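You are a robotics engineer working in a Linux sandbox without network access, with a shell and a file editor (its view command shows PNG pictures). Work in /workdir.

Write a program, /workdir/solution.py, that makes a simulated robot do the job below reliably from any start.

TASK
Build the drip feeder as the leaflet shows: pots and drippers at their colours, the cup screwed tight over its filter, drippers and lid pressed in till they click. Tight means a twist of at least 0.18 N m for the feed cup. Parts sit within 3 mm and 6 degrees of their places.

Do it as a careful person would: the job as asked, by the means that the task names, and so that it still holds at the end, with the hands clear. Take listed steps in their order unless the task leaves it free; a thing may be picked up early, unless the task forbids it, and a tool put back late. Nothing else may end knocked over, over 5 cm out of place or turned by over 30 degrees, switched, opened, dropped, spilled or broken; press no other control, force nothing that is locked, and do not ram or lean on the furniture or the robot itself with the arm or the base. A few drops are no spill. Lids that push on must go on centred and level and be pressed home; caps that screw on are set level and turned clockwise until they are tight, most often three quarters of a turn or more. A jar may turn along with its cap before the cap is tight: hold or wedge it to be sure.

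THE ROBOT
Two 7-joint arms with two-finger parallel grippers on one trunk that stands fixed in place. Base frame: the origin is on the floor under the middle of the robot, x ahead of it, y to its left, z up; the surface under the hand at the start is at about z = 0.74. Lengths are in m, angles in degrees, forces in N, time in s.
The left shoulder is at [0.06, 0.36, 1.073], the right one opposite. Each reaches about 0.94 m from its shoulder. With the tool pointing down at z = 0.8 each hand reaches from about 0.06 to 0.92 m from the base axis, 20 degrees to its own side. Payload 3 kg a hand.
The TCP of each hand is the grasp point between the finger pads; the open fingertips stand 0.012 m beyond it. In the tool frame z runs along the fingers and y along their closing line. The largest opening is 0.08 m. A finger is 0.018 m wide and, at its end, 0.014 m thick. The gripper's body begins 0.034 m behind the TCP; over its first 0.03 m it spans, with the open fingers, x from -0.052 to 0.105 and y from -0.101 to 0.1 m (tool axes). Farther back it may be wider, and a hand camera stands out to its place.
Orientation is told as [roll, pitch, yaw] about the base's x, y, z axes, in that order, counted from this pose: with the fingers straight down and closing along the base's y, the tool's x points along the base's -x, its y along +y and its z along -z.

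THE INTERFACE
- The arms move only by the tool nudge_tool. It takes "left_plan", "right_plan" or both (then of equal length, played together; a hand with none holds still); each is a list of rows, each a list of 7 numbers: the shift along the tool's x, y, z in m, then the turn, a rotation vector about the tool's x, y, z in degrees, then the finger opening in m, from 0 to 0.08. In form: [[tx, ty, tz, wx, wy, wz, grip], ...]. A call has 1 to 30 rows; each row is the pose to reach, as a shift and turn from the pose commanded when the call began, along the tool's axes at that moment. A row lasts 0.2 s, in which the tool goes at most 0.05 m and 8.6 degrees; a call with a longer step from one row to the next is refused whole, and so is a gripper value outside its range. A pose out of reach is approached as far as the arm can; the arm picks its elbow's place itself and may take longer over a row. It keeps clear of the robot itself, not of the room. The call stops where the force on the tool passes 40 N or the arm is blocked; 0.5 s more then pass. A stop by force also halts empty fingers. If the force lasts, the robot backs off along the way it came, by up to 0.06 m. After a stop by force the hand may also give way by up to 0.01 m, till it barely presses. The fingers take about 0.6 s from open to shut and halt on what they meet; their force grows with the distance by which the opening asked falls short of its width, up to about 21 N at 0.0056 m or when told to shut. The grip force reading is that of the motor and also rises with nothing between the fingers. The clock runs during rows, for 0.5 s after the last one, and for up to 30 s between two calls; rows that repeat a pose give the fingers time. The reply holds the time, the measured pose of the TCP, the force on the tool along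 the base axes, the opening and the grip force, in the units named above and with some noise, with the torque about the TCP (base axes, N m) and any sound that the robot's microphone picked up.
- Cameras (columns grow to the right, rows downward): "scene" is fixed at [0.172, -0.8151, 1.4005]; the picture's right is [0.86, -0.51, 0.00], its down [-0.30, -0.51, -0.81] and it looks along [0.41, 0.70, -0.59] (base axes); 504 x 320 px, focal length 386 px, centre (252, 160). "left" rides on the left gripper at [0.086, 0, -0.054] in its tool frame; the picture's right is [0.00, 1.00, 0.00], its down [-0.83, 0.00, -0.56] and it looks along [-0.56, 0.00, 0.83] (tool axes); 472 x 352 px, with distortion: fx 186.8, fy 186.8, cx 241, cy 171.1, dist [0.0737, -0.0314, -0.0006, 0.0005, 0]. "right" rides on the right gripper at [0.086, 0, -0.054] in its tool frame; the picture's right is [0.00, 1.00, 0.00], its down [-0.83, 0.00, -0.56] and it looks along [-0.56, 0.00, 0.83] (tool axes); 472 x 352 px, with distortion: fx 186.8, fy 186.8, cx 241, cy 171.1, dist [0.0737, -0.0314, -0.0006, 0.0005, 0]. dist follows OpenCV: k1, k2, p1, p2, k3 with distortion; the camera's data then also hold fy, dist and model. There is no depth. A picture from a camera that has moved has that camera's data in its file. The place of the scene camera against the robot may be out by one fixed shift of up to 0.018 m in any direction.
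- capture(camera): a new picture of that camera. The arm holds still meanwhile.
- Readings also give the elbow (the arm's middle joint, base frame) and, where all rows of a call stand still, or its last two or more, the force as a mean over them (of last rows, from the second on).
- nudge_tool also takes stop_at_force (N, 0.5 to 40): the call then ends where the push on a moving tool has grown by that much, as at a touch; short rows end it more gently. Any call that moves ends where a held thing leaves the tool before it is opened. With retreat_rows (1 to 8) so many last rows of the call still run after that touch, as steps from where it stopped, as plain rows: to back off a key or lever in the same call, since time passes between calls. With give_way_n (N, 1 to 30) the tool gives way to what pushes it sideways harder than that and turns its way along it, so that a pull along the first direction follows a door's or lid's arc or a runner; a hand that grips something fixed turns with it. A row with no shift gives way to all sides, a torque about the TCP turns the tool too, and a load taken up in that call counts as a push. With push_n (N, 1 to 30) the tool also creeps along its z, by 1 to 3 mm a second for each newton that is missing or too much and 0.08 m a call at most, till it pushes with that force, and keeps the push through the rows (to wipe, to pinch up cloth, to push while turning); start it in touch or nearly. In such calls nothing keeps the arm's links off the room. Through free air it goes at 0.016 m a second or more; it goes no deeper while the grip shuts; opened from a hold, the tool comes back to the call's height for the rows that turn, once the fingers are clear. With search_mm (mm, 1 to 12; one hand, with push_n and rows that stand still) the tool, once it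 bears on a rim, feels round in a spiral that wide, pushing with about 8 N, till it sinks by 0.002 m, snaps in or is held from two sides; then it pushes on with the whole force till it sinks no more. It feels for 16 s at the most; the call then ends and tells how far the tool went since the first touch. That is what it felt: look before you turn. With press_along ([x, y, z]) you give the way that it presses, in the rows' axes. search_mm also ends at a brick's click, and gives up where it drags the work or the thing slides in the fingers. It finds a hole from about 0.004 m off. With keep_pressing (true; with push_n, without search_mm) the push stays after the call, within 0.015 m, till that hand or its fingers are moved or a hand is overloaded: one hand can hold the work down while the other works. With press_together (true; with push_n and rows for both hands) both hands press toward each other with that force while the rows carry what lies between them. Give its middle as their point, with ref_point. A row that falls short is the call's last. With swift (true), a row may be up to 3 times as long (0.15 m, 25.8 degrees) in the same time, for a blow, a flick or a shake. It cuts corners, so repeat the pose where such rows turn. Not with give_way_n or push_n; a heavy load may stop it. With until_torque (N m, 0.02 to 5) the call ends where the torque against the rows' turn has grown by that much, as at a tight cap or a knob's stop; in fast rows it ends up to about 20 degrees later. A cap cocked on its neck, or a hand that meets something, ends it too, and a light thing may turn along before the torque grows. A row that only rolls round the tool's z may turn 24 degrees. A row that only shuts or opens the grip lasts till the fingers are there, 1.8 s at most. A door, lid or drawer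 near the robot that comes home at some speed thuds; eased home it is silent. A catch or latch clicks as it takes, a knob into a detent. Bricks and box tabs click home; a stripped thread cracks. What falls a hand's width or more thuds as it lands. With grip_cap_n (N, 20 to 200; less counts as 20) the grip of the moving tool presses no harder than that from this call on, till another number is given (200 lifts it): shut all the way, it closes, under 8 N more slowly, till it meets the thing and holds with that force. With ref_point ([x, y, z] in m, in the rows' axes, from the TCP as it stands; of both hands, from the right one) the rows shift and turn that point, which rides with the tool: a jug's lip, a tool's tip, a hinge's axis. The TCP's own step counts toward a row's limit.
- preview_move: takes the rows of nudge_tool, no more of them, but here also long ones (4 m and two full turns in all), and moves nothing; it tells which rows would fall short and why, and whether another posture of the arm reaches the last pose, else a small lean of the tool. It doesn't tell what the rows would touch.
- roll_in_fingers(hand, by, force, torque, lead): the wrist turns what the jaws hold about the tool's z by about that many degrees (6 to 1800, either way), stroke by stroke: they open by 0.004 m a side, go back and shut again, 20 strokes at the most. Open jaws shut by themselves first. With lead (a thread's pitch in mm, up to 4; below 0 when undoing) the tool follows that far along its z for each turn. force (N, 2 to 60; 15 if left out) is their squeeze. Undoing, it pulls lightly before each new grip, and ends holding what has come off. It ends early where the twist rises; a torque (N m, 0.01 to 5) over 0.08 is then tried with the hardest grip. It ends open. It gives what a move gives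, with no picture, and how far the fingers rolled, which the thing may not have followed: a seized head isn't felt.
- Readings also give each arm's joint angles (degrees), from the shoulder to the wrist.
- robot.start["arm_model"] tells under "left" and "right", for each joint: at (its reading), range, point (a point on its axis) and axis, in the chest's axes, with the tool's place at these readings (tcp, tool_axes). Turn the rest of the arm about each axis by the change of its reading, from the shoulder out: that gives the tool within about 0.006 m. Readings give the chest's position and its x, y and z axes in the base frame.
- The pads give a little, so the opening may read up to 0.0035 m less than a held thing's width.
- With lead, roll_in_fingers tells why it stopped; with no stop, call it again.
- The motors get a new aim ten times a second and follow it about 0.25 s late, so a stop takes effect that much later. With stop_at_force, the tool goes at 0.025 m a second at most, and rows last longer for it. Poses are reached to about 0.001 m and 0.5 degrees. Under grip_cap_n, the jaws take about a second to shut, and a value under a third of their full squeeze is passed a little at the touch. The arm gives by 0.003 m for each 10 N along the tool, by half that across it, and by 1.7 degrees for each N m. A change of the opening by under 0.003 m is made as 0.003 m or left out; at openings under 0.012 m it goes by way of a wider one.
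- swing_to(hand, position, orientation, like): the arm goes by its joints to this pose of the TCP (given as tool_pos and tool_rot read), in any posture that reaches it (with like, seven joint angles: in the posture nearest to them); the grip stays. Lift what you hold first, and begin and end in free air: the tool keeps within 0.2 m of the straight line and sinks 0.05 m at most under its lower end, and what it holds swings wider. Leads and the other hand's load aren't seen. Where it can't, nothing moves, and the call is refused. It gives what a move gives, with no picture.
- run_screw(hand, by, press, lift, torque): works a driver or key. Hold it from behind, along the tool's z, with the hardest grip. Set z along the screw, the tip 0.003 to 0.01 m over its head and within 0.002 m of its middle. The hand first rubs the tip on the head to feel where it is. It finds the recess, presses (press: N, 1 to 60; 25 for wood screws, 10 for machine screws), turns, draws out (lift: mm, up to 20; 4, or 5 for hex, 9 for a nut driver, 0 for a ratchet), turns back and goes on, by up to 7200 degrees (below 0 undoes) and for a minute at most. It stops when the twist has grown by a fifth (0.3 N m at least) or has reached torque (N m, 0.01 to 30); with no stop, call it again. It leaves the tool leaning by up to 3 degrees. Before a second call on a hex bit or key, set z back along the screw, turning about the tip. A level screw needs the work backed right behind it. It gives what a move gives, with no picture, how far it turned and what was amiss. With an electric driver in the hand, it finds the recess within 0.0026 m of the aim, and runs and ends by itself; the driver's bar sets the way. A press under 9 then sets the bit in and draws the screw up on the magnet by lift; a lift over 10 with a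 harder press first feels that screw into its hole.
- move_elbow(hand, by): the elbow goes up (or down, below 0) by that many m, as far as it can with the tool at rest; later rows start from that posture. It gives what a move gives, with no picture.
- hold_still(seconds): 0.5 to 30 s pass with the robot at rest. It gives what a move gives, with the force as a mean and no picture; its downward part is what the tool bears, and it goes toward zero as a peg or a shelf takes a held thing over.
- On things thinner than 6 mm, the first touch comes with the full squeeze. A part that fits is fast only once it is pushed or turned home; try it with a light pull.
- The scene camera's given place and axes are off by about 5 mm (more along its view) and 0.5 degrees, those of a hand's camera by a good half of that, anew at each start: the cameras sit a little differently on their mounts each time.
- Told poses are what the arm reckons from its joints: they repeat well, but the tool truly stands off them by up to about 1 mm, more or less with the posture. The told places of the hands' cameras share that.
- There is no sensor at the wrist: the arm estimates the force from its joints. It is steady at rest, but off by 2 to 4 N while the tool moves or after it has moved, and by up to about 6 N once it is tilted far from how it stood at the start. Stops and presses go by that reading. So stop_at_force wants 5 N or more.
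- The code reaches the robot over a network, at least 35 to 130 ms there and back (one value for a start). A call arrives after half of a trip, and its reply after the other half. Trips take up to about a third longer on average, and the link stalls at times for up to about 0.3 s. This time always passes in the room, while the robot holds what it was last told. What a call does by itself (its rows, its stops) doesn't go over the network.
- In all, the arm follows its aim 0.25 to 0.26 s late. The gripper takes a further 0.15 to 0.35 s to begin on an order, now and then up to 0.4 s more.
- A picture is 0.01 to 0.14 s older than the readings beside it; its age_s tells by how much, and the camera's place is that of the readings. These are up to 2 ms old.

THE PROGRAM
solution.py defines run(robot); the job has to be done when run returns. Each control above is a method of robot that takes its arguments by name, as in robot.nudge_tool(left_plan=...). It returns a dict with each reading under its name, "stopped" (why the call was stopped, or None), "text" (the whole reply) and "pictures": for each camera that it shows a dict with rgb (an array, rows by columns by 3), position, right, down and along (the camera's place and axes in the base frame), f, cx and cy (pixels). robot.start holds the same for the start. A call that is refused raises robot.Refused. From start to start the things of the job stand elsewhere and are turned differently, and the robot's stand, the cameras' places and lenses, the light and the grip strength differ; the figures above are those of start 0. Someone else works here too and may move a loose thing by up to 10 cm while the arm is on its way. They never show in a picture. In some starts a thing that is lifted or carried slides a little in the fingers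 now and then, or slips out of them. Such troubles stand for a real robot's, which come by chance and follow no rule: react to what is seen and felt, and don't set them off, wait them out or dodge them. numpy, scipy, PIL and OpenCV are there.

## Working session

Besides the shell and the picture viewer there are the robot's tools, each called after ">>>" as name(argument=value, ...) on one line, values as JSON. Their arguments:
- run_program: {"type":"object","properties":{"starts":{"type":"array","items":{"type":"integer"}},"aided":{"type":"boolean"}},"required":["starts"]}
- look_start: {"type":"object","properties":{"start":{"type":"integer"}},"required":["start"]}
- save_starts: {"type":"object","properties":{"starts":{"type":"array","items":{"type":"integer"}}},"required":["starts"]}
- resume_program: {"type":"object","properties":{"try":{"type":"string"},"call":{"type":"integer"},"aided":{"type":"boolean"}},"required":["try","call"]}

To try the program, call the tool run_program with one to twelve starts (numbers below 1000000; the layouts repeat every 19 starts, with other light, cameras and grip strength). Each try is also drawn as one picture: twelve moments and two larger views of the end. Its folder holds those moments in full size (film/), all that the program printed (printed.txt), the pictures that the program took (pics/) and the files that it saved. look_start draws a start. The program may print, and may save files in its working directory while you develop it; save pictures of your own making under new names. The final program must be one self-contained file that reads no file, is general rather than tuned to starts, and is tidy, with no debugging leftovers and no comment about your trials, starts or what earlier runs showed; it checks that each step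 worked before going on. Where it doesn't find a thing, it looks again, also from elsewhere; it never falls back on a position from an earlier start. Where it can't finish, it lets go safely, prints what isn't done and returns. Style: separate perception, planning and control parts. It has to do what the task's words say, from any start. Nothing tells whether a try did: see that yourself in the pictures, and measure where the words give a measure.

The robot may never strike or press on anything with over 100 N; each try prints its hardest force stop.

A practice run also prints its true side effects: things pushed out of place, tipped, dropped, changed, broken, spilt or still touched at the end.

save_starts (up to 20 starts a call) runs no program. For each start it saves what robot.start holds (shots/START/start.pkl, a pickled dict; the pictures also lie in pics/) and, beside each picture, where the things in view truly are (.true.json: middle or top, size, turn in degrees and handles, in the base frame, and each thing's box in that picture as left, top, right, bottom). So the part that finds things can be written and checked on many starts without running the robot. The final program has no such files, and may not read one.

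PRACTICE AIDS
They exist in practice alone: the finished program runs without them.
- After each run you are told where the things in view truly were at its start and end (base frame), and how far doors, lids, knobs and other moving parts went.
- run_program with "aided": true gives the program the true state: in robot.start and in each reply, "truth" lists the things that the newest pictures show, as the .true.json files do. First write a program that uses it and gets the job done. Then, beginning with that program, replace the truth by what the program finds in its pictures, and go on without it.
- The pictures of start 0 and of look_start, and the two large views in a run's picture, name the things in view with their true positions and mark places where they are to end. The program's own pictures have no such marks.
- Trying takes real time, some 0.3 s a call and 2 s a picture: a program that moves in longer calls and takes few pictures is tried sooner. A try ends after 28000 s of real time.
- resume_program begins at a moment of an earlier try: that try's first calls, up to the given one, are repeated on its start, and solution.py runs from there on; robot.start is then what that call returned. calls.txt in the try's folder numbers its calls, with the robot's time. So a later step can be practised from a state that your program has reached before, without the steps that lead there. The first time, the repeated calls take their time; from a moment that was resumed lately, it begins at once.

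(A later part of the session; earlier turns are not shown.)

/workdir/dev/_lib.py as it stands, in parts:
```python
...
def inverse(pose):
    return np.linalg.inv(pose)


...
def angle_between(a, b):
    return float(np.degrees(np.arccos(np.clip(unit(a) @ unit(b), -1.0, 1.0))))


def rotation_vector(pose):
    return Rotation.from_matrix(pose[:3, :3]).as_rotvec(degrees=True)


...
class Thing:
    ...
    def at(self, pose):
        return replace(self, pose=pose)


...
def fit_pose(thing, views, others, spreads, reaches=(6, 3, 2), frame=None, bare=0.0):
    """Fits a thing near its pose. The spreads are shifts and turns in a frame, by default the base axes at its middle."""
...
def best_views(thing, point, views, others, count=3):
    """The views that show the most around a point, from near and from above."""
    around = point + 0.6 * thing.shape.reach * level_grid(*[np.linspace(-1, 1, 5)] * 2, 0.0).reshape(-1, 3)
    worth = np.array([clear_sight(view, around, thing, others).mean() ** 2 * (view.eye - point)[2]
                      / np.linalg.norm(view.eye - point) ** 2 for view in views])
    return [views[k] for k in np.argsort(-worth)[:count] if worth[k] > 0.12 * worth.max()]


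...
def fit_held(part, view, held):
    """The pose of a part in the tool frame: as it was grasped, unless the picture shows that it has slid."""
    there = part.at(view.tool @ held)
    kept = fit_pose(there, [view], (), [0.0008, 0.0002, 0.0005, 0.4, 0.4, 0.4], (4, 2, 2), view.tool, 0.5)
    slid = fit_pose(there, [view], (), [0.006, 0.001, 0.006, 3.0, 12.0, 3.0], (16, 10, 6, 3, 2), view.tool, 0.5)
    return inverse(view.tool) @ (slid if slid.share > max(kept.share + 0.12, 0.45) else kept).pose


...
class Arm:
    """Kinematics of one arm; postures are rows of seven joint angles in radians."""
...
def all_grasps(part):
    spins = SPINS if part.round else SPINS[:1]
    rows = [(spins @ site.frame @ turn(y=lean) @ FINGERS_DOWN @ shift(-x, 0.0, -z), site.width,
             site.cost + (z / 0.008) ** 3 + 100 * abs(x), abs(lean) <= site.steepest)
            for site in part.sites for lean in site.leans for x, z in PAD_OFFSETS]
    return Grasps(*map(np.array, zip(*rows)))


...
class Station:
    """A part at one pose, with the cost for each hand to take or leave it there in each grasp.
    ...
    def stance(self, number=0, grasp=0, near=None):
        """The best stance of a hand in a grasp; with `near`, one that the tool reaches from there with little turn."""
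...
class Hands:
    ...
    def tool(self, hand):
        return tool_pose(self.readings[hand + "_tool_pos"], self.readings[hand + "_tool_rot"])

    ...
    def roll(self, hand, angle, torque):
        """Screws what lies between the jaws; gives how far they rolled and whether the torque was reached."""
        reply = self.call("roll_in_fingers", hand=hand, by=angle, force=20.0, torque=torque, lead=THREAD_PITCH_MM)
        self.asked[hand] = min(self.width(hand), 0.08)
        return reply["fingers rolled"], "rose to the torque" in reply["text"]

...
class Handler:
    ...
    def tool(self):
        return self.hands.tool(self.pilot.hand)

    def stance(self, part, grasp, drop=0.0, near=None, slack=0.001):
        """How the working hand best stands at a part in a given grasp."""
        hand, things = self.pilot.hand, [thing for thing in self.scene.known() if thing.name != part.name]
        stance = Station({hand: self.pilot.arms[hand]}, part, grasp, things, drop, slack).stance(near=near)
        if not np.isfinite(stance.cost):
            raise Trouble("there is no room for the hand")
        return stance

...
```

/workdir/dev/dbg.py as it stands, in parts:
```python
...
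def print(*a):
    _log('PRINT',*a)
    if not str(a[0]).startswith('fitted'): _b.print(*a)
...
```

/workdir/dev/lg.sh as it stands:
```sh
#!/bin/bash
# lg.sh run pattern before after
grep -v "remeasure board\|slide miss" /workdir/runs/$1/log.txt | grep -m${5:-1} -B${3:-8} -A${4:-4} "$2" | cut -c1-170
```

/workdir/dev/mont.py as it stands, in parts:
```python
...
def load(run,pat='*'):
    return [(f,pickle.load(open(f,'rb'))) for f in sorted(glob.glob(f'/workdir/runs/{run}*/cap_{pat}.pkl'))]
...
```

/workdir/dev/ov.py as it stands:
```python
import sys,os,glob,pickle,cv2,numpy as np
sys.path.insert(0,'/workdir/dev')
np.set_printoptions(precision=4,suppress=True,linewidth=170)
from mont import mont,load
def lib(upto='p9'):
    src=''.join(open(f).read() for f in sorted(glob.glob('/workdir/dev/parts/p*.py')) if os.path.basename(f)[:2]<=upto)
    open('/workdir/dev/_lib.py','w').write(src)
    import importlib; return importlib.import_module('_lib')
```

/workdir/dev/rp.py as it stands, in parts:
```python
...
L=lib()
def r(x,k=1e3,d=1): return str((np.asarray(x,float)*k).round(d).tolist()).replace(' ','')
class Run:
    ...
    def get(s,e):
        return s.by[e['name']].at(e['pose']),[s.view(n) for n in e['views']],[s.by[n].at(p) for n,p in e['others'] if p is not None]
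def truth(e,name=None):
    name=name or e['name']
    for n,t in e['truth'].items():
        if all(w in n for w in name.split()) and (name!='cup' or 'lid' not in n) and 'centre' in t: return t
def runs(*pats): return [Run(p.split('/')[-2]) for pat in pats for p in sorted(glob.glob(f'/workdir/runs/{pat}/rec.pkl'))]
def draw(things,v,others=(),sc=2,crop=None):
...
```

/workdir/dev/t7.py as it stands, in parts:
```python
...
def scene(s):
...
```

View /workdir/runs/019_start49/film.png

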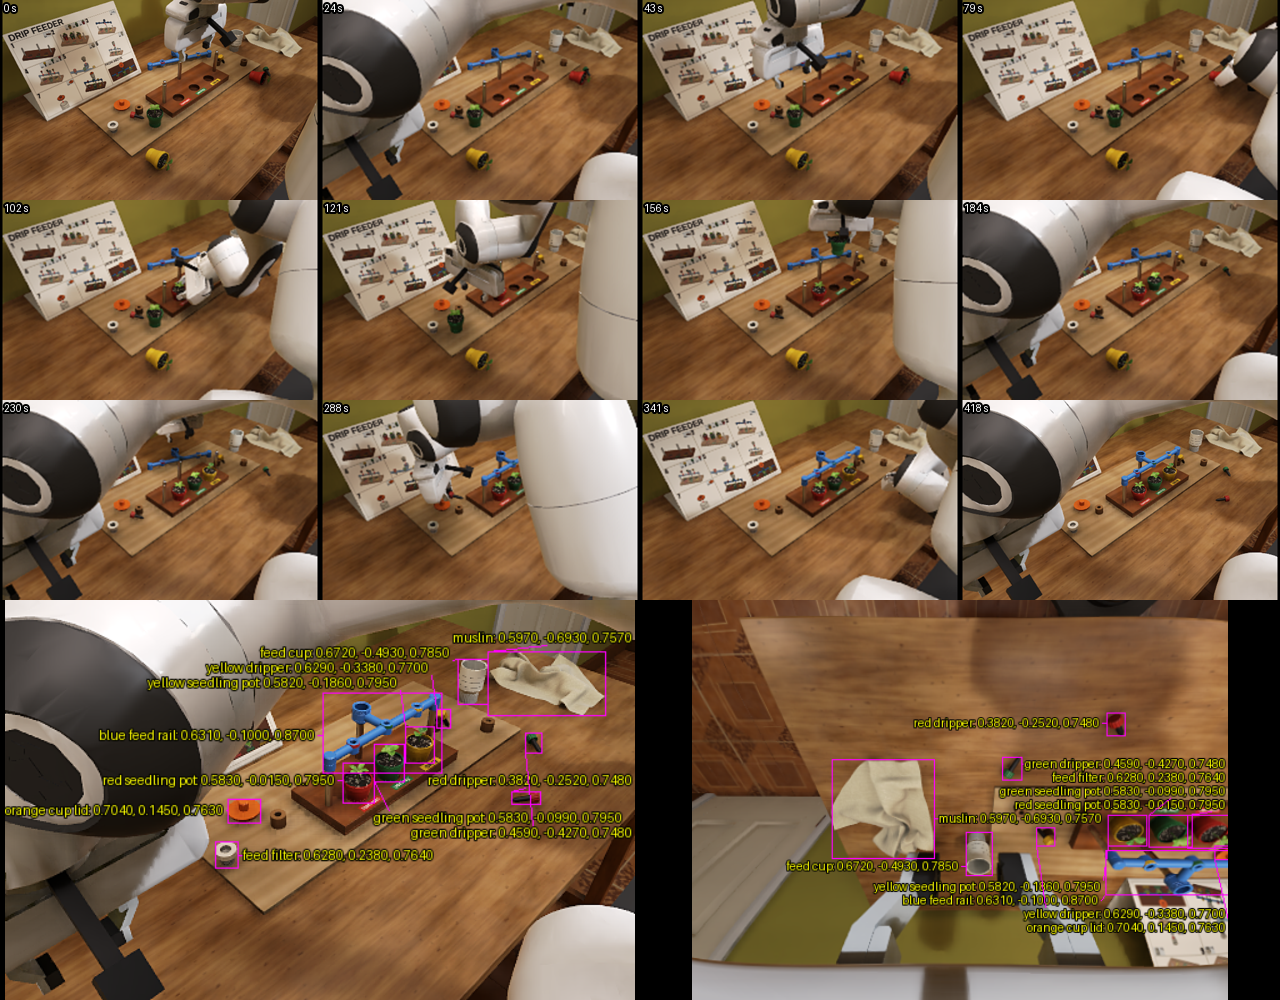

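```bash
cd /workdir/dev; export OMP_NUM_THREADS=1 OPENBLAS_NUM_THREADS=1; ./lg.sh 019_start47 "no grasp" 4 12;  cat > r5.py <<'E'
from rp import *
import time
R=Run('019_start47'); es=[e for e in R.rec if e['kind']=='search' and e['name']=='red dripper']
arms={h:L.Arm(R.d['start'],h) for h in L.HANDS}; ims=[]
for e in es[:4]:
    e['pose']=e['found']; p,vs,others=R.get(e); print(len(vs),[o.name for o in others],r(p.middle),truth(e)['centre'],r(p.axis,1,2))
    for oth in others,[o for o in others if o.name!='rail'],[o for o in others if o.name in('stand','board')]:
        t0=time.time(); g=L.all_grasps(p); s=L.Station(arms,p,g,oth); c=s.costs.min(axis=2)+g.costs; n,k=np.unravel_index(c.argmin(),c.shape); st=s.stance(n,k)
        print('  ',np.isfinite(s.costs).sum(),round(c.min(),1),st.hand,g.widths[k],st.opening,L.angle_between(st.tool[:3,2],-L.UP),round(time.time()-t0,1))
    ims.append(draw([p],L.best_views(p,p.middle,vs,others)[0],others,4,(500,400)))
cv2.imwrite('../view/m.png',np.vstack([np.hstack(ims[:2]),np.hstack(ims[2:4])])[:,:,::-1])
E
python3 r5.py; python3 - <<'E'
import json,glob,collections
d=collections.defaultdict(list)
for f in glob.glob('/workdir/shots/*/pics/*scene.true.json'):
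    j=json.load(open(f)); j=j if isinstance(j,list) else j.get('things',j)
    for t in j: d[t['name']].append((t.get('centre') or t.get('top'),t.get('size')))
for k,v in d.items():
    if not any(w in k for w in('pot','dripper','feed','lid')): print(k,len(v),v[:3])
E
```

```text
[189 259s] PRINT fitted the rail
[189 259s] PLAN red dripper NONE 11.3s
[189 259s] PLAN red dripper NONE 4.9s
[189 259s] PLAN red dripper NONE 3.6s
[189 259s] PRINT red dripper: no grasp was found for it
[198 282s]  search red dripper 0.83 [0.629,0.102,0.758] 77 ERR[-0.8,-0.5,0.8] tilt 77.0/77
[198 282s] PLAN red dripper NONE 3.9s
[198 282s] PLAN red dripper NONE 6.8s
[198 282s] PLAN red dripper NONE 8.0s
[198 282s] PRINT red dripper: no grasp was found for it
[206 300s]  search red dripper 0.83 [0.629,0.102,0.758] 77 ERR[-0.5,-0.2,0.7] tilt 77.0/77
[206 300s] PLAN red dripper NONE 4.3s
[206 300s] PLAN red dripper NONE 7.5s
[206 300s] PLAN red dripper NONE 5.1s
[206 300s] PRINT red dripper: no grasp was found for it
[214 318s]  search red dripper 0.83 [0.629,0.102,0.758] 77 ERR[-0.5,-0.2,0.6] tilt 77.0/77
[214 318s] PLAN red dripper NONE 3.7s
10 ['stand', 'board', 'leaflet', 'red pot', 'green pot', 'yellow pot', 'rail', 'cup', 'lid'] [630.6,101.2,758.4] [0.63, 0.102, 0.757] [-0.82,0.52,0.23]
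   0 inf left 0.0212 0.0 93.02007560788802 0.3
   0 inf left 0.0212 0.0 93.02007560788802 0.3
   8 2.8 right 0.0212 0.0352 16.979924392325586 0.3
2 ['stand', 'board', 'leaflet', 'red pot', 'green pot', 'yellow pot', 'rail', 'green dripper', 'yellow dripper', 'filter', 'cup', 'lid'] [629.2,101.5,757.8] [0.63, 0.102, 0.757] [-0.82,0.52,0.23]
   0 inf left 0.0212 0.0 93.00678546604992 0.3
   0 inf left 0.0212 0.0 93.00678546604992 0.3
   0 inf left 0.0212 0.0 93.00678546604992 0.2
2 ['stand', 'board', 'leaflet', 'red pot', 'green pot', 'yellow pot', 'rail', 'green dripper', 'yellow dripper', 'filter', 'cup', 'lid'] [629.5,101.8,757.7] [0.63, 0.102, 0.757] [-0.82,0.53,0.23]
   0 inf left 0.0212 0.0 93.013818513041 0.3
   0 inf left 0.0212 0.0 93.013818513041 0.3
   0 inf left 0.0212 0.0 93.013818513041 0.2
2 ['stand', 'board', 'leaflet', 'red pot', 'green pot', 'yellow pot', 'rail', 'green dripper', 'yellow dripper', 'filter', 'cup', 'lid'] [629.5,101.8,757.6] [0.63, 0.102, 0.757] [-0.82,0.53,0.23]
   0 inf left 0.0212 0.0 93.01151529029988 0.3
   0 inf left 0.0212 0.0 93.01151529029988 0.3
   0 inf left 0.0212 0.0 93.01151529029988 0.2
muslin 6 [([0.596, -0.694, 0.757], None), ([0.697, -0.643, 0.757], None), ([0.597, -0.693, 0.757], None)]
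```

View /workdir/view/m.png

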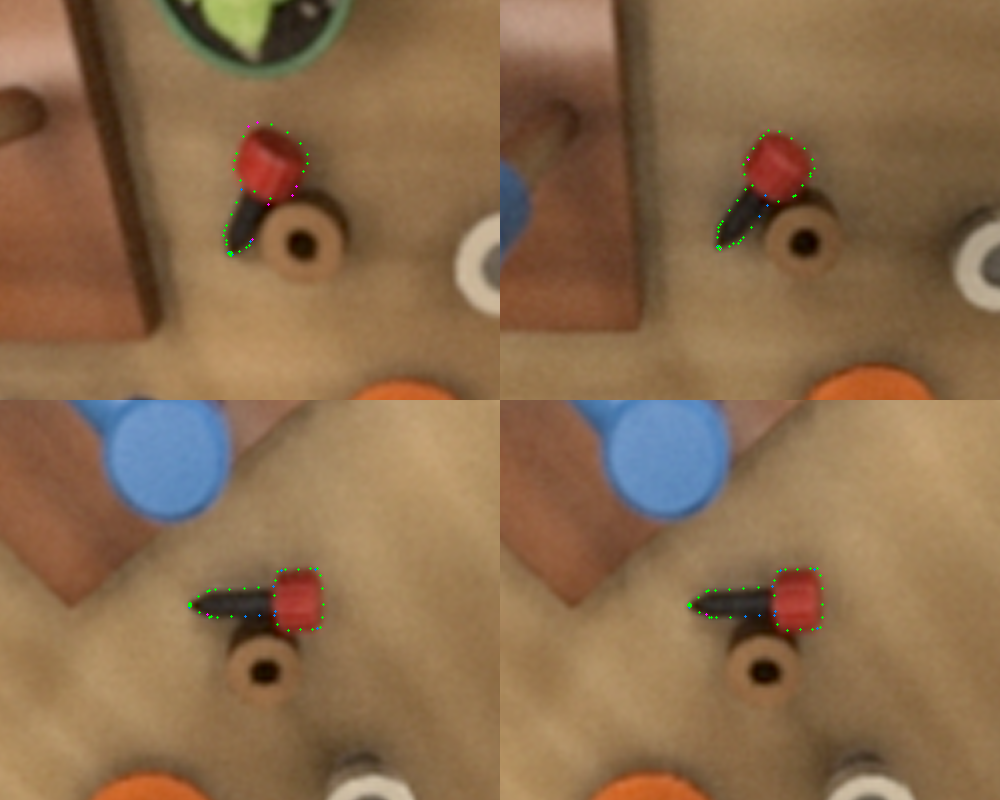

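```bash
cd /workdir/dev; export OMP_NUM_THREADS=1 OPENBLAS_NUM_THREADS=1; grep -h -B3 "left the tool" ../runs/0*/log.txt | cut -c1-140 | grep -v remeasure | tail -24; cat > r6.py <<'E'
from rp import *
import collections
out=collections.defaultdict(list)
for R in runs('019*'):
    for a,e in zip(R.rec,R.rec[1:]):
        if a['kind']=='held' and e['kind']=='base' and e['name']!='board':
            p,vs,_=R.get(a); v=vs[0]; h=L.fit_held(p,v,L.inverse(v.tool)@p.pose); p=p.at(v.tool@h)
            b,vs,oth=R.get(e); ta=truth(a); tb=truth(e,{'stand':'zzz'}.get(e['name']))
            if ta is None: continue
            row=[]
            for bare in 0,.3,.5:
                f=L.fit_pose(b,vs,oth,L.BASE_SPREADS,(7,4,2,2),None,bare)
                d=(p.middle-ta['centre'])-((b.at(f.pose).middle-tb['centre']) if tb else b.at(f.pose).middle-b.middle)
                row.append((f.share,f.seen,*d))
            out[p.name.split()[-1]].append(row)
for k,v in out.items():
    v=np.array(v); print(k,len(v))
    for j in range(3): print('   share min/10%/med',v[:,j,0].min().round(2),np.percentile(v[:,j,0],[10,50]).round(2),'seen',v[:,j,1].min().round(2),'rel mean',r(v[:,j,2:].mean(0)),'sd',r(v[:,j,2:].std(0)),'max',r(np.abs(v[:,j,2:]).max(0)))
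E
python3 r6.py
```

```text
[93 131s]   settle green pot 0.88 0.0 [-0.1,-0.1,0.3] ERR[1.4,-0.2,0.8] tilt 0.1/0
[94 132s]       slide miss [-0.1,0.3,0.2] [0.05,-0.07,-0.05]
[95 136s]       slide miss [-0.1,-0.0,-0.5] [0.05,0.03,-0.05] 8.0
[97 139s]     nudge [0.526, 0.1186, 0.8416] [0.8, -0.8, 0.4] 0.0429 stopped in row 7 (right hand): the held thing left the tool
--
[135 197s]       slide miss [0.0,0.1,0.0] [0.09,-0.01,-0.12]
[136 200s]       slide miss [-0.5,-0.2,-0.1] [-0.27,0.24,-0.15] 8.0
[138 204s]       slide miss [-0.4,0.3,0.0] [0.0,0.0,0.0]
[139 206s]     nudge [0.6795, 0.2922, 0.8846] [-0.8, 0.1, -0.2] 0.0086 stopped in row 4 (left hand): the held thing left the tool
--
[91 122s]   settle green pot 0.73 0.0 [-0.1,-0.1,0.5] ERR[-1.8,-0.5,0.6] tilt 0.0/0
[92 124s]       slide miss [0.3,0.1,-0.1] [0.1,-0.37,0.1]
[93 127s]       slide miss [-0.5,-0.2,0.4] [-0.06,0.11,0.1] 8.0
[95 130s]     nudge [0.6358, 0.073, 0.8314] [-1.3, -1.2, -1.0] 0.0254 stopped in row 6 (right hand): the held thing left the tool
--
[147 196s]       slide miss [-0.5,-0.1,-0.6] [-0.23,0.26,0.26]
[148 199s]       slide miss [0.4,0.2,0.0] [-0.11,-0.12,-0.17] 8.0
[150 202s]       slide miss [-0.3,-0.3,0.3] [0.0,-0.0,-0.0]
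[151 204s]     nudge [0.5821, 0.1556, 0.8579] [-1.2, -1.6, -3.8] 0.0386 stopped in row 5 (right hand): the held thing left the tool
pot 72
   share min/10%/med 0.64 [0.77 0.89] seen 0.27 rel mean [0.3,-0.1,1.4] sd [1.2,1.4,0.7] max [3.3,4.0,3.0]
   share min/10%/med 0.71 [0.8 0.9] seen 0.29 rel mean [0.3,-0.1,1.4] sd [1.2,1.4,0.7] max [3.3,4.0,3.0]
   share min/10%/med 0.72 [0.82 0.91] seen 0.31 rel mean [0.3,-0.1,1.4] sd [1.2,1.4,0.7] max [3.3,4.0,3.0]
rail 24
   share min/10%/med 0.6 [0.67 0.81] seen 0.08 rel mean [0.1,-0.2,0.5] sd [1.5,1.5,0.8] max [3.1,3.1,2.3]
   share min/10%/med 0.64 [0.69 0.83] seen 0.08 rel mean [0.1,-0.2,0.5] sd [1.5,1.5,0.8] max [3.1,3.1,2.3]
   share min/10%/med 0.67 [0.7  0.84] seen 0.09 rel mean [0.0,-0.2,0.5] sd [1.4,1.5,0.8] max [2.8,3.1,2.3]
dripper 62
   share min/10%/med 0.39 [0.47 0.71] seen 0.25 rel mean [0.1,-0.4,-0.2] sd [1.3,1.1,0.6] max [3.5,3.2,1.4]
   share min/10%/med 0.43 [0.5  0.72] seen 0.25 rel mean [0.0,-0.4,-0.1] sd [1.3,1.1,0.6] max [3.0,3.3,1.4]
   share min/10%/med 0.47 [0.53 0.72] seen 0.25 rel mean [0.0,-0.4,-0.1] sd [1.3,1.1,0.6] max [3.0,3.4,1.5]
filter 12
   share min/10%/med 0.47 [0.64 0.75] seen 0.22 rel mean [1.2,-0.2,0.4] sd [0.4,0.9,0.7] max [1.9,1.7,1.2]
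   share min/10%/med 0.51 [0.65 0.77] seen 0.24 rel mean [1.2,-0.2,0.4] sd [0.4,0.8,0.6] max [1.9,1.7,1.3]
   share min/10%/med 0.52 [0.66 0.78] seen 0.25 rel mean [1.1,-0.3,0.4] sd [0.4,0.8,0.6] max [1.9,1.7,1.2]
cup 12
   share min/10%/med 0.64 [0.68 0.73] seen 0.28 rel mean [-0.3,-0.3,0.2] sd [0.5,0.5,0.7] max [1.2,1.3,1.4]
   share min/10%/med 0.68 [0.73 0.77] seen 0.3 rel mean [-0.3,-0.3,0.3] sd [0.4,0.5,0.7] max [1.1,1.2,1.4]
   share min/10%/med 0.73 [0.78 0.81] seen 0.31 rel mean [-0.3,-0.3,0.3] sd [0.4,0.5,0.7] max [1.0,1.2,1.4]
lid 14
   share min/10%/med 0.45 [0.53 0.76] seen 0.18 rel mean [-0.1,0.1,0.3] sd [0.5,0.7,0.5] max [0.9,1.4,1.0]
   share min/10%/med 0.51 [0.58 0.79] seen 0.2 rel mean [-0.1,0.1,0.3] sd [0.5,0.7,0.4] max [0.9,1.4,1.0]
   share min/10%/med 0.57 [0.61 0.81] seen 0.23 rel mean [-0.1,0.1,0.3] sd [0.5,0.7,0.4] max [0.9,1.4,1.0]
```

```bash
cd /workdir/runs; for s in 38 40 43 44 51 52; do echo == $s; grep -h "heard\|roll_\|push_n\| 9.0 \|PRINT [a-eg-z]" 019_start$s/log.txt | cut -c1-200 | sed 's/nudge//; s/fingers rolled/FR/' ; done | cut -c1-175
```

```text
== 38
[234 323s]      28.0 [0.597, -0.064, 0.9063] [-8.7, 5.5, 18.3] 0.0 heard: snap
[267 369s] PRINT green dripper: the rail is not seen where it was
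[276 377s] PRINT green dripper: the rail is not seen where it was
[329 460s]      28.0 [0.598, -0.1506, 0.9073] [-10.4, -5.0, 26.0] 0.0 heard: snap
[406 574s]      28.0 [0.5989, -0.2363, 0.9074] [-7.4, -4.4, 25.7] 0.0 heard: snap
[477 692s]     roll_ 360 [0.658, -0.1504, 0.9557] [-1.5, -0.8, -1.0] 0.0726 FR: 360.0 strokes: 3
[478 729s]     roll_ 360 [0.6585, -0.1499, 0.9537] [-1.3, -0.6, -1.9] 0.073 FR: 323.0 strokes: 5 stopped: the twist at the wrist rose to the torque asked for
[508 768s] PRINT lid: the cup is not seen where it was
[523 789s]      25.0 [0.6572, -0.1467, 0.9846] [2.7, 2.8, 11.3] 0.017 heard: snap
== 40
[259 390s]      28.0 [0.6973, 0.085, 0.9063] [-5.5, -4.1, 20.6] 0.0 heard: snap
[311 477s]      28.0 [0.6961, -0.0004, 0.9065] [-6.7, 1.1, 19.3] 0.0 heard: snap
[422 676s]      28.0 [0.6966, -0.0857, 0.9063] [-5.2, 0.0, 19.7] 0.0 heard: snap
[488 778s]      9.0 [0.7558, 0.0003, 0.9577] [2.9, 1.0, 1.4] 0.0566 the right tool went since the first touch: [-0.0011, 0.0024, -0.0159] stopped in row 3 (right hand): it san
[491 800s]     roll_ 360 [0.7568, -0.0001, 0.9565] [-0.7, -0.1, 0.7] 0.0718 FR: 360.0 strokes: 3
[492 836s]     roll_ 360 [0.7555, 0.0006, 0.9545] [-0.1, -1.9, -0.1] 0.0717 FR: 313.0 strokes: 4 stopped: the twist at the wrist rose to the torque asked for
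[528 895s]      9.0 [0.7518, 0.0031, 0.9871] [0.2, 0.2, 1.3] 0.017 the left tool went since the first touch: [-0.0004, -0.0003, -0.0033] heard: snap stopped in row 3 (left han
== 43
[260 380s]      28.0 [0.6981, 0.0349, 0.9061] [-6.2, 5.6, 20.7] 0.0 heard: snap
[343 512s]      33.0 [0.6979, -0.049, 0.9059] [-5.2, 5.8, 25.5] 0.0 heard: snap
[389 584s]      28.0 [0.6989, -0.1352, 0.9064] [-3.4, -2.4, 21.2] 0.0 heard: snap
[461 708s]     roll_ 360 [0.7568, -0.0497, 0.9561] [0.0, 1.6, 1.0] 0.072 FR: 360.0 strokes: 3
[462 743s]     roll_ 360 [0.7577, -0.0497, 0.9524] [0.3, 0.3, 0.3] 0.0718 FR: 317.0 strokes: 4 stopped: the twist at the wrist rose to the torque asked for
[497 797s]      25.0 [0.7582, -0.0496, 0.9851] [2.0, -1.1, 13.2] 0.017 heard: snap
== 44
[253 366s]      28.0 [0.6972, 0.1361, 0.9061] [-6.1, 3.2, 19.8] 0.0 heard: snap
[340 513s]      28.0 [0.6969, 0.0509, 0.9063] [-5.7, 4.3, 19.9] 0.0 heard: snap
[419 641s]      28.0 [0.6973, -0.0349, 0.9062] [-4.7, 2.5, 22.1] 0.0 heard: snap
[514 792s]      9.0 [0.7579, 0.0511, 0.9577] [-0.7, -0.8, 2.2] 0.0578 the left tool went since the first touch: [-0.0005, -0.0026, -0.0157] stopped in row 3 (left hand): it sa
[517 823s]     roll_ 360 [0.7564, 0.051, 0.9562] [0.8, 1.0, 0.6] 0.0726 FR: 360.0 strokes: 3
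[518 859s]     roll_ 360 [0.7566, 0.0503, 0.9536] [-1.1, -0.6, 1.8] 0.0726 FR: 315.0 strokes: 4 stopped: the twist at the wrist rose to the torque asked for
[550 904s]      25.0 [0.7559, 0.0506, 0.9852] [-0.2, 1.1, 16.7] 0.0168 heard: snap
== 51
[80 116s]      9.0 [0.6777, 0.0806, 0.8075] [-0.2, 2.6, 2.9] 0.0522 the left tool went since the first touch: [-0.0015, 0.0011, -0.0156] stopped in row 3 (left hand): it sank 
[117 173s]      9.0 [0.6813, 0.0016, 0.8092] [-1.5, 1.5, -0.2] 0.053 the right tool went since the first touch: [-0.0013, -0.0006, -0.0146] stopped in row 3 (right hand): it s
[139 206s] PRINT yellow pot: it slipped out of the fingers
[189 275s] PRINT rail: there is no room for the hand
[259 381s]      9.0 [0.6969, 0.0832, 0.8922] [-0.8, 1.1, 3.2] 0.0211 the left tool went since the first touch: [-0.0014, 0.0011, -0.0085] stopped in row 3 (left hand): it sank
[271 402s]      28.0 [0.6975, 0.0852, 0.9057] [-8.7, 4.1, 21.1] 0.0 heard: snap
[341 510s]      9.0 [0.6993, 0.0036, 0.894] [0.3, -0.4, 2.5] 0.0207 the left tool went since the first touch: [-0.0006, 0.0023, -0.0245] stopped in row 3 (left hand): it sank 
[353 533s]      28.0 [0.6975, -0.0004, 0.9059] [-3.8, 1.9, 20.4] 0.0 heard: snap
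[436 665s]      28.0 [0.6974, -0.0857, 0.9059] [-5.3, 4.7, 19.5] 0.0 heard: snap
[469 717s]      9.0 [0.7592, 0.0035, 0.9014] [0.3, 0.4, 3.5] 0.0325 the left tool went since the first touch: [-0.0013, 0.0044, -0.0155] stopped in row 3 (left hand): it sank 
[504 786s]      9.0 [0.7619, -0.0038, 0.9581] [-2.0, -1.2, 7.6] 0.0574 the right tool went since the first touch: [0.0048, -0.0043, -0.0003]
[508 810s]     roll_ 360 [0.7605, -0.0025, 0.9561] [0.3, 0.5, -2.2] 0.0728 FR: 360.0 strokes: 3
[509 846s]     roll_ 360 [0.7597, -0.0031, 0.9527] [-0.4, 0.7, -2.5] 0.0728 FR: 313.0 strokes: 4 stopped: the twist at the wrist rose to the torque asked for
[551 905s]      25.0 [0.7612, -0.0037, 0.9845] [-0.8, 3.1, 15.2] 0.0169 heard: snap
== 52
[265 365s]      28.0 [0.6462, -0.0161, 0.9067] [-5.0, 0.7, 16.7] 0.0 heard: snap
[302 426s]      9.0 [0.6579, -0.1036, 0.8927] [-3.3, -1.0, 2.9] 0.0207 the right tool went since the first touch: [-0.0016, 0.0011, -0.0126] stopped in row 3 (right hand): it 
[314 448s]      28.0 [0.6483, -0.1018, 0.9059] [-4.8, -3.9, 21.3] 0.0 heard: snap
[356 511s]      28.0 [0.6484, -0.1868, 0.9061] [-4.6, -2.3, 20.2] 0.0 heard: snap
[463 696s]     roll_ 360 [0.7066, -0.1013, 0.9551] [1.5, 0.5, -2.4] 0.0725 FR: 360.0 strokes: 4
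[464 734s]     roll_ 360 [0.7073, -0.102, 0.9522] [1.7, 0.2, -1.9] 0.0729 FR: 323.0 strokes: 5 stopped: the twist at the wrist rose to the torque asked for
[500 783s]      9.0 [0.7052, -0.098, 0.9859] [0.4, -1.7, -0.4] 0.0168 the left tool went since the first touch: [0.0006, 0.0003, -0.0035] heard: snap stopped in row 3 (left ha
```

```bash
cd /workdir/dev; export OMP_NUM_THREADS=1 OPENBLAS_NUM_THREADS=1; cat > r6.py <<'E'
from rp import *
import sys
for R in runs(*sys.argv[1:]):
    print(R.name,{h:(r(c.error[:3,3]),r(L.rotation_vector(c.error),1,2)) for h,c in R.cams.items()}); line=''
    for a,e in zip(R.rec,R.rec[1:]):
        if a['kind']=='held' and e['kind']=='base' and e['name'] not in('board','stand'):
            p,vs,_=R.get(a); v=vs[0]; h=L.fit_held(p,v,L.inverse(v.tool)@p.pose); p=p.at(v.tool@h)
            b,vs,oth=R.get(e); ta=truth(a); tb=truth(e)
            if ta is None: continue
            f=L.fit_pose(b,vs,oth,L.BASE_SPREADS,(7,4,2,2),None,.5)
            d=(p.middle-ta['centre']); d2=(b.at(f.pose).middle-tb['centre'])
            line+=f"  {v.n} {v.hand[0]} {a['name'][:1]}{a['name'].split()[-1][:3]} {f.share:.2f} {r(d2[:2])} rel{r((d-d2)[:2])}"
            if len(line)>90: print(line); line=''
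E
python3 r6.py 019_start38 019_start49 019_start51 019_start52 019_start44
```

```text
019_start38 {'left': ('[-3.0,1.8,-0.9]', '[0.14,-0.01,-0.34]'), 'right': ('[-1.1,-3.4,-1.2]', '[-0.25,-0.07,0.07]')}
  212 l rdri 0.68 [-1.2,3.8] rel[-1.4,-3.4]  215 l rdri 0.52 [-1.8,2.8] rel[-1.7,-2.9]  263 r gdri 0.62 [0.8,-1.1] rel[-3.0,0.3]
  266 r gdri 0.51 [1.2,-1.2] rel[-3.0,0.2]  272 r gdri 0.65 [1.2,-1.1] rel[-2.4,-0.5]  275 r gdri 0.47 [1.3,-1.3] rel[-1.6,0.3]
  306 r gdri 0.69 [1.1,-1.7] rel[-1.3,0.7]  309 r gdri 0.58 [0.8,-1.4] rel[-1.0,1.1]  384 r ydri 0.79 [1.2,-1.4] rel[-1.7,1.2]
  387 r ydri 0.59 [1.1,-1.6] rel[-1.3,1.3]  432 l ffil 0.86 [-0.1,1.4] rel[1.4,-0.3]  435 l ffil 0.69 [0.2,1.6] rel[1.8,0.6]
  465 r ccup 0.84 [1.7,-0.3] rel[-0.6,-1.2]  468 r ccup 0.73 [1.5,-0.5] rel[-0.2,-1.0]  504 l llid 0.84 [-1.4,2.4] rel[0.7,-0.4]
  507 l llid 0.57 [-1.1,2.2] rel[-0.4,0.6]  513 l llid 0.84 [-1.3,2.3] rel[0.4,-0.4]  516 l llid 0.66 [-1.3,2.1] rel[0.2,-0.2]
019_start49 {'left': ('[1.2,-2.5,-1.2]', '[-0.55,0.11,0.24]'), 'right': ('[-1.5,1.9,-4.5]', '[-0.09,-0.3,-0.11]')}
  220 l rdri 0.65 [1.7,0.4] rel[-0.5,-1.8]  223 l rdri 0.52 [1.5,0.2] rel[-0.5,-1.7]  228 l rdri 0.66 [1.3,-0.5] rel[-0.4,-1.5]
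  231 l rdri 0.53 [1.7,-0.1] rel[-1.2,-1.9]  266 l rdri 0.69 [1.4,0.2] rel[-0.1,-0.9]  269 l rdri 0.50 [1.7,0.1] rel[-0.8,-1.9]
019_start51 {'left': ('[2.8,1.8,0.7]', '[0.16,-0.26,-0.09]'), 'right': ('[-1.7,0.6,-3.3]', '[-0.28,0.41,0.13]')}
  249 l rdri 0.88 [0.3,-0.9] rel[1.4,-1.8]  252 l rdri 0.84 [0.6,-1.1] rel[0.3,-0.2]  331 l gdri 0.80 [0.6,-1.9] rel[1.4,-0.6]
  334 l gdri 0.60 [0.2,-2.9] rel[1.7,0.6]  414 l ydri 0.80 [0.8,-0.7] rel[-0.5,0.5]  417 l ydri 0.71 [-0.1,-0.3] rel[0.8,-0.1]
  459 l ffil 0.78 [0.7,-2.1] rel[0.9,0.9]  462 l ffil 0.52 [1.5,-1.8] rel[0.4,0.4]  494 r ccup 0.80 [1.1,2.0] rel[-0.5,-0.1]
  497 r ccup 0.77 [0.8,2.2] rel[-0.1,0.0]  544 l llid 0.88 [0.7,-1.9] rel[0.8,0.0]  547 l llid 0.61 [1.2,-2.2] rel[0.0,1.0]
019_start52 {'left': ('[-2.5,2.9,-0.4]', '[0.28,0.02,-0.04]'), 'right': ('[0.7,0.5,0.1]', '[-0.25,-0.15,-0.03]')}
  244 l rdri 0.74 [-2.9,0.4] rel[-0.3,-1.7]  247 l rdri 0.64 [-3.0,0.5] rel[-0.6,-2.4]  292 r gdri 0.65 [1.7,-2.1] rel[-0.9,-0.1]
  295 r gdri 0.61 [1.3,-2.3] rel[-1.0,0.8]  338 r ydri 0.92 [-0.0,-1.5] rel[0.8,0.7]  341 r ydri 0.86 [-0.2,-1.1] rel[1.5,-0.4]
  381 l ffil 0.89 [-1.1,-0.3] rel[1.9,0.5]  384 l ffil 0.65 [-0.9,0.1] rel[1.6,0.2]  452 r ccup 0.92 [0.4,-1.6] rel[0.5,0.2]
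  455 r ccup 0.86 [0.3,-1.3] rel[0.4,0.4]  490 l llid 0.86 [-2.8,-0.5] rel[0.1,0.6]  493 l llid 0.61 [-2.5,-0.5] rel[0.2,-0.3]
019_start44 {'left': ('[-2.6,0.5,-6.7]', '[0.0,-0.1,0.16]'), 'right': ('[2.8,-3.3,0.4]', '[-0.18,0.15,-0.04]')}
  232 l rdri 0.76 [-0.5,4.5] rel[0.3,-1.6]  235 l rdri 0.67 [-0.8,3.4] rel[0.6,0.2]  319 l gdri 0.77 [-0.2,3.7] rel[-0.3,-0.8]
  322 l gdri 0.57 [-0.4,2.3] rel[0.6,0.3]  400 l ydri 0.81 [-1.9,1.3] rel[-0.2,0.7]  403 l ydri 0.75 [-2.7,1.5] rel[1.0,0.5]
  441 l ffil 0.91 [-1.6,1.4] rel[1.1,-0.9]  444 l ffil 0.79 [-1.3,1.7] rel[0.6,-0.4]  504 l ccup 0.81 [0.5,2.6] rel[-0.4,-0.1]
  507 l ccup 0.80 [0.4,2.6] rel[0.0,-0.0]  541 l llid 0.93 [-1.3,0.1] rel[-0.9,1.4]  544 l llid 0.78 [-0.9,0.0] rel[-0.9,0.9]
```

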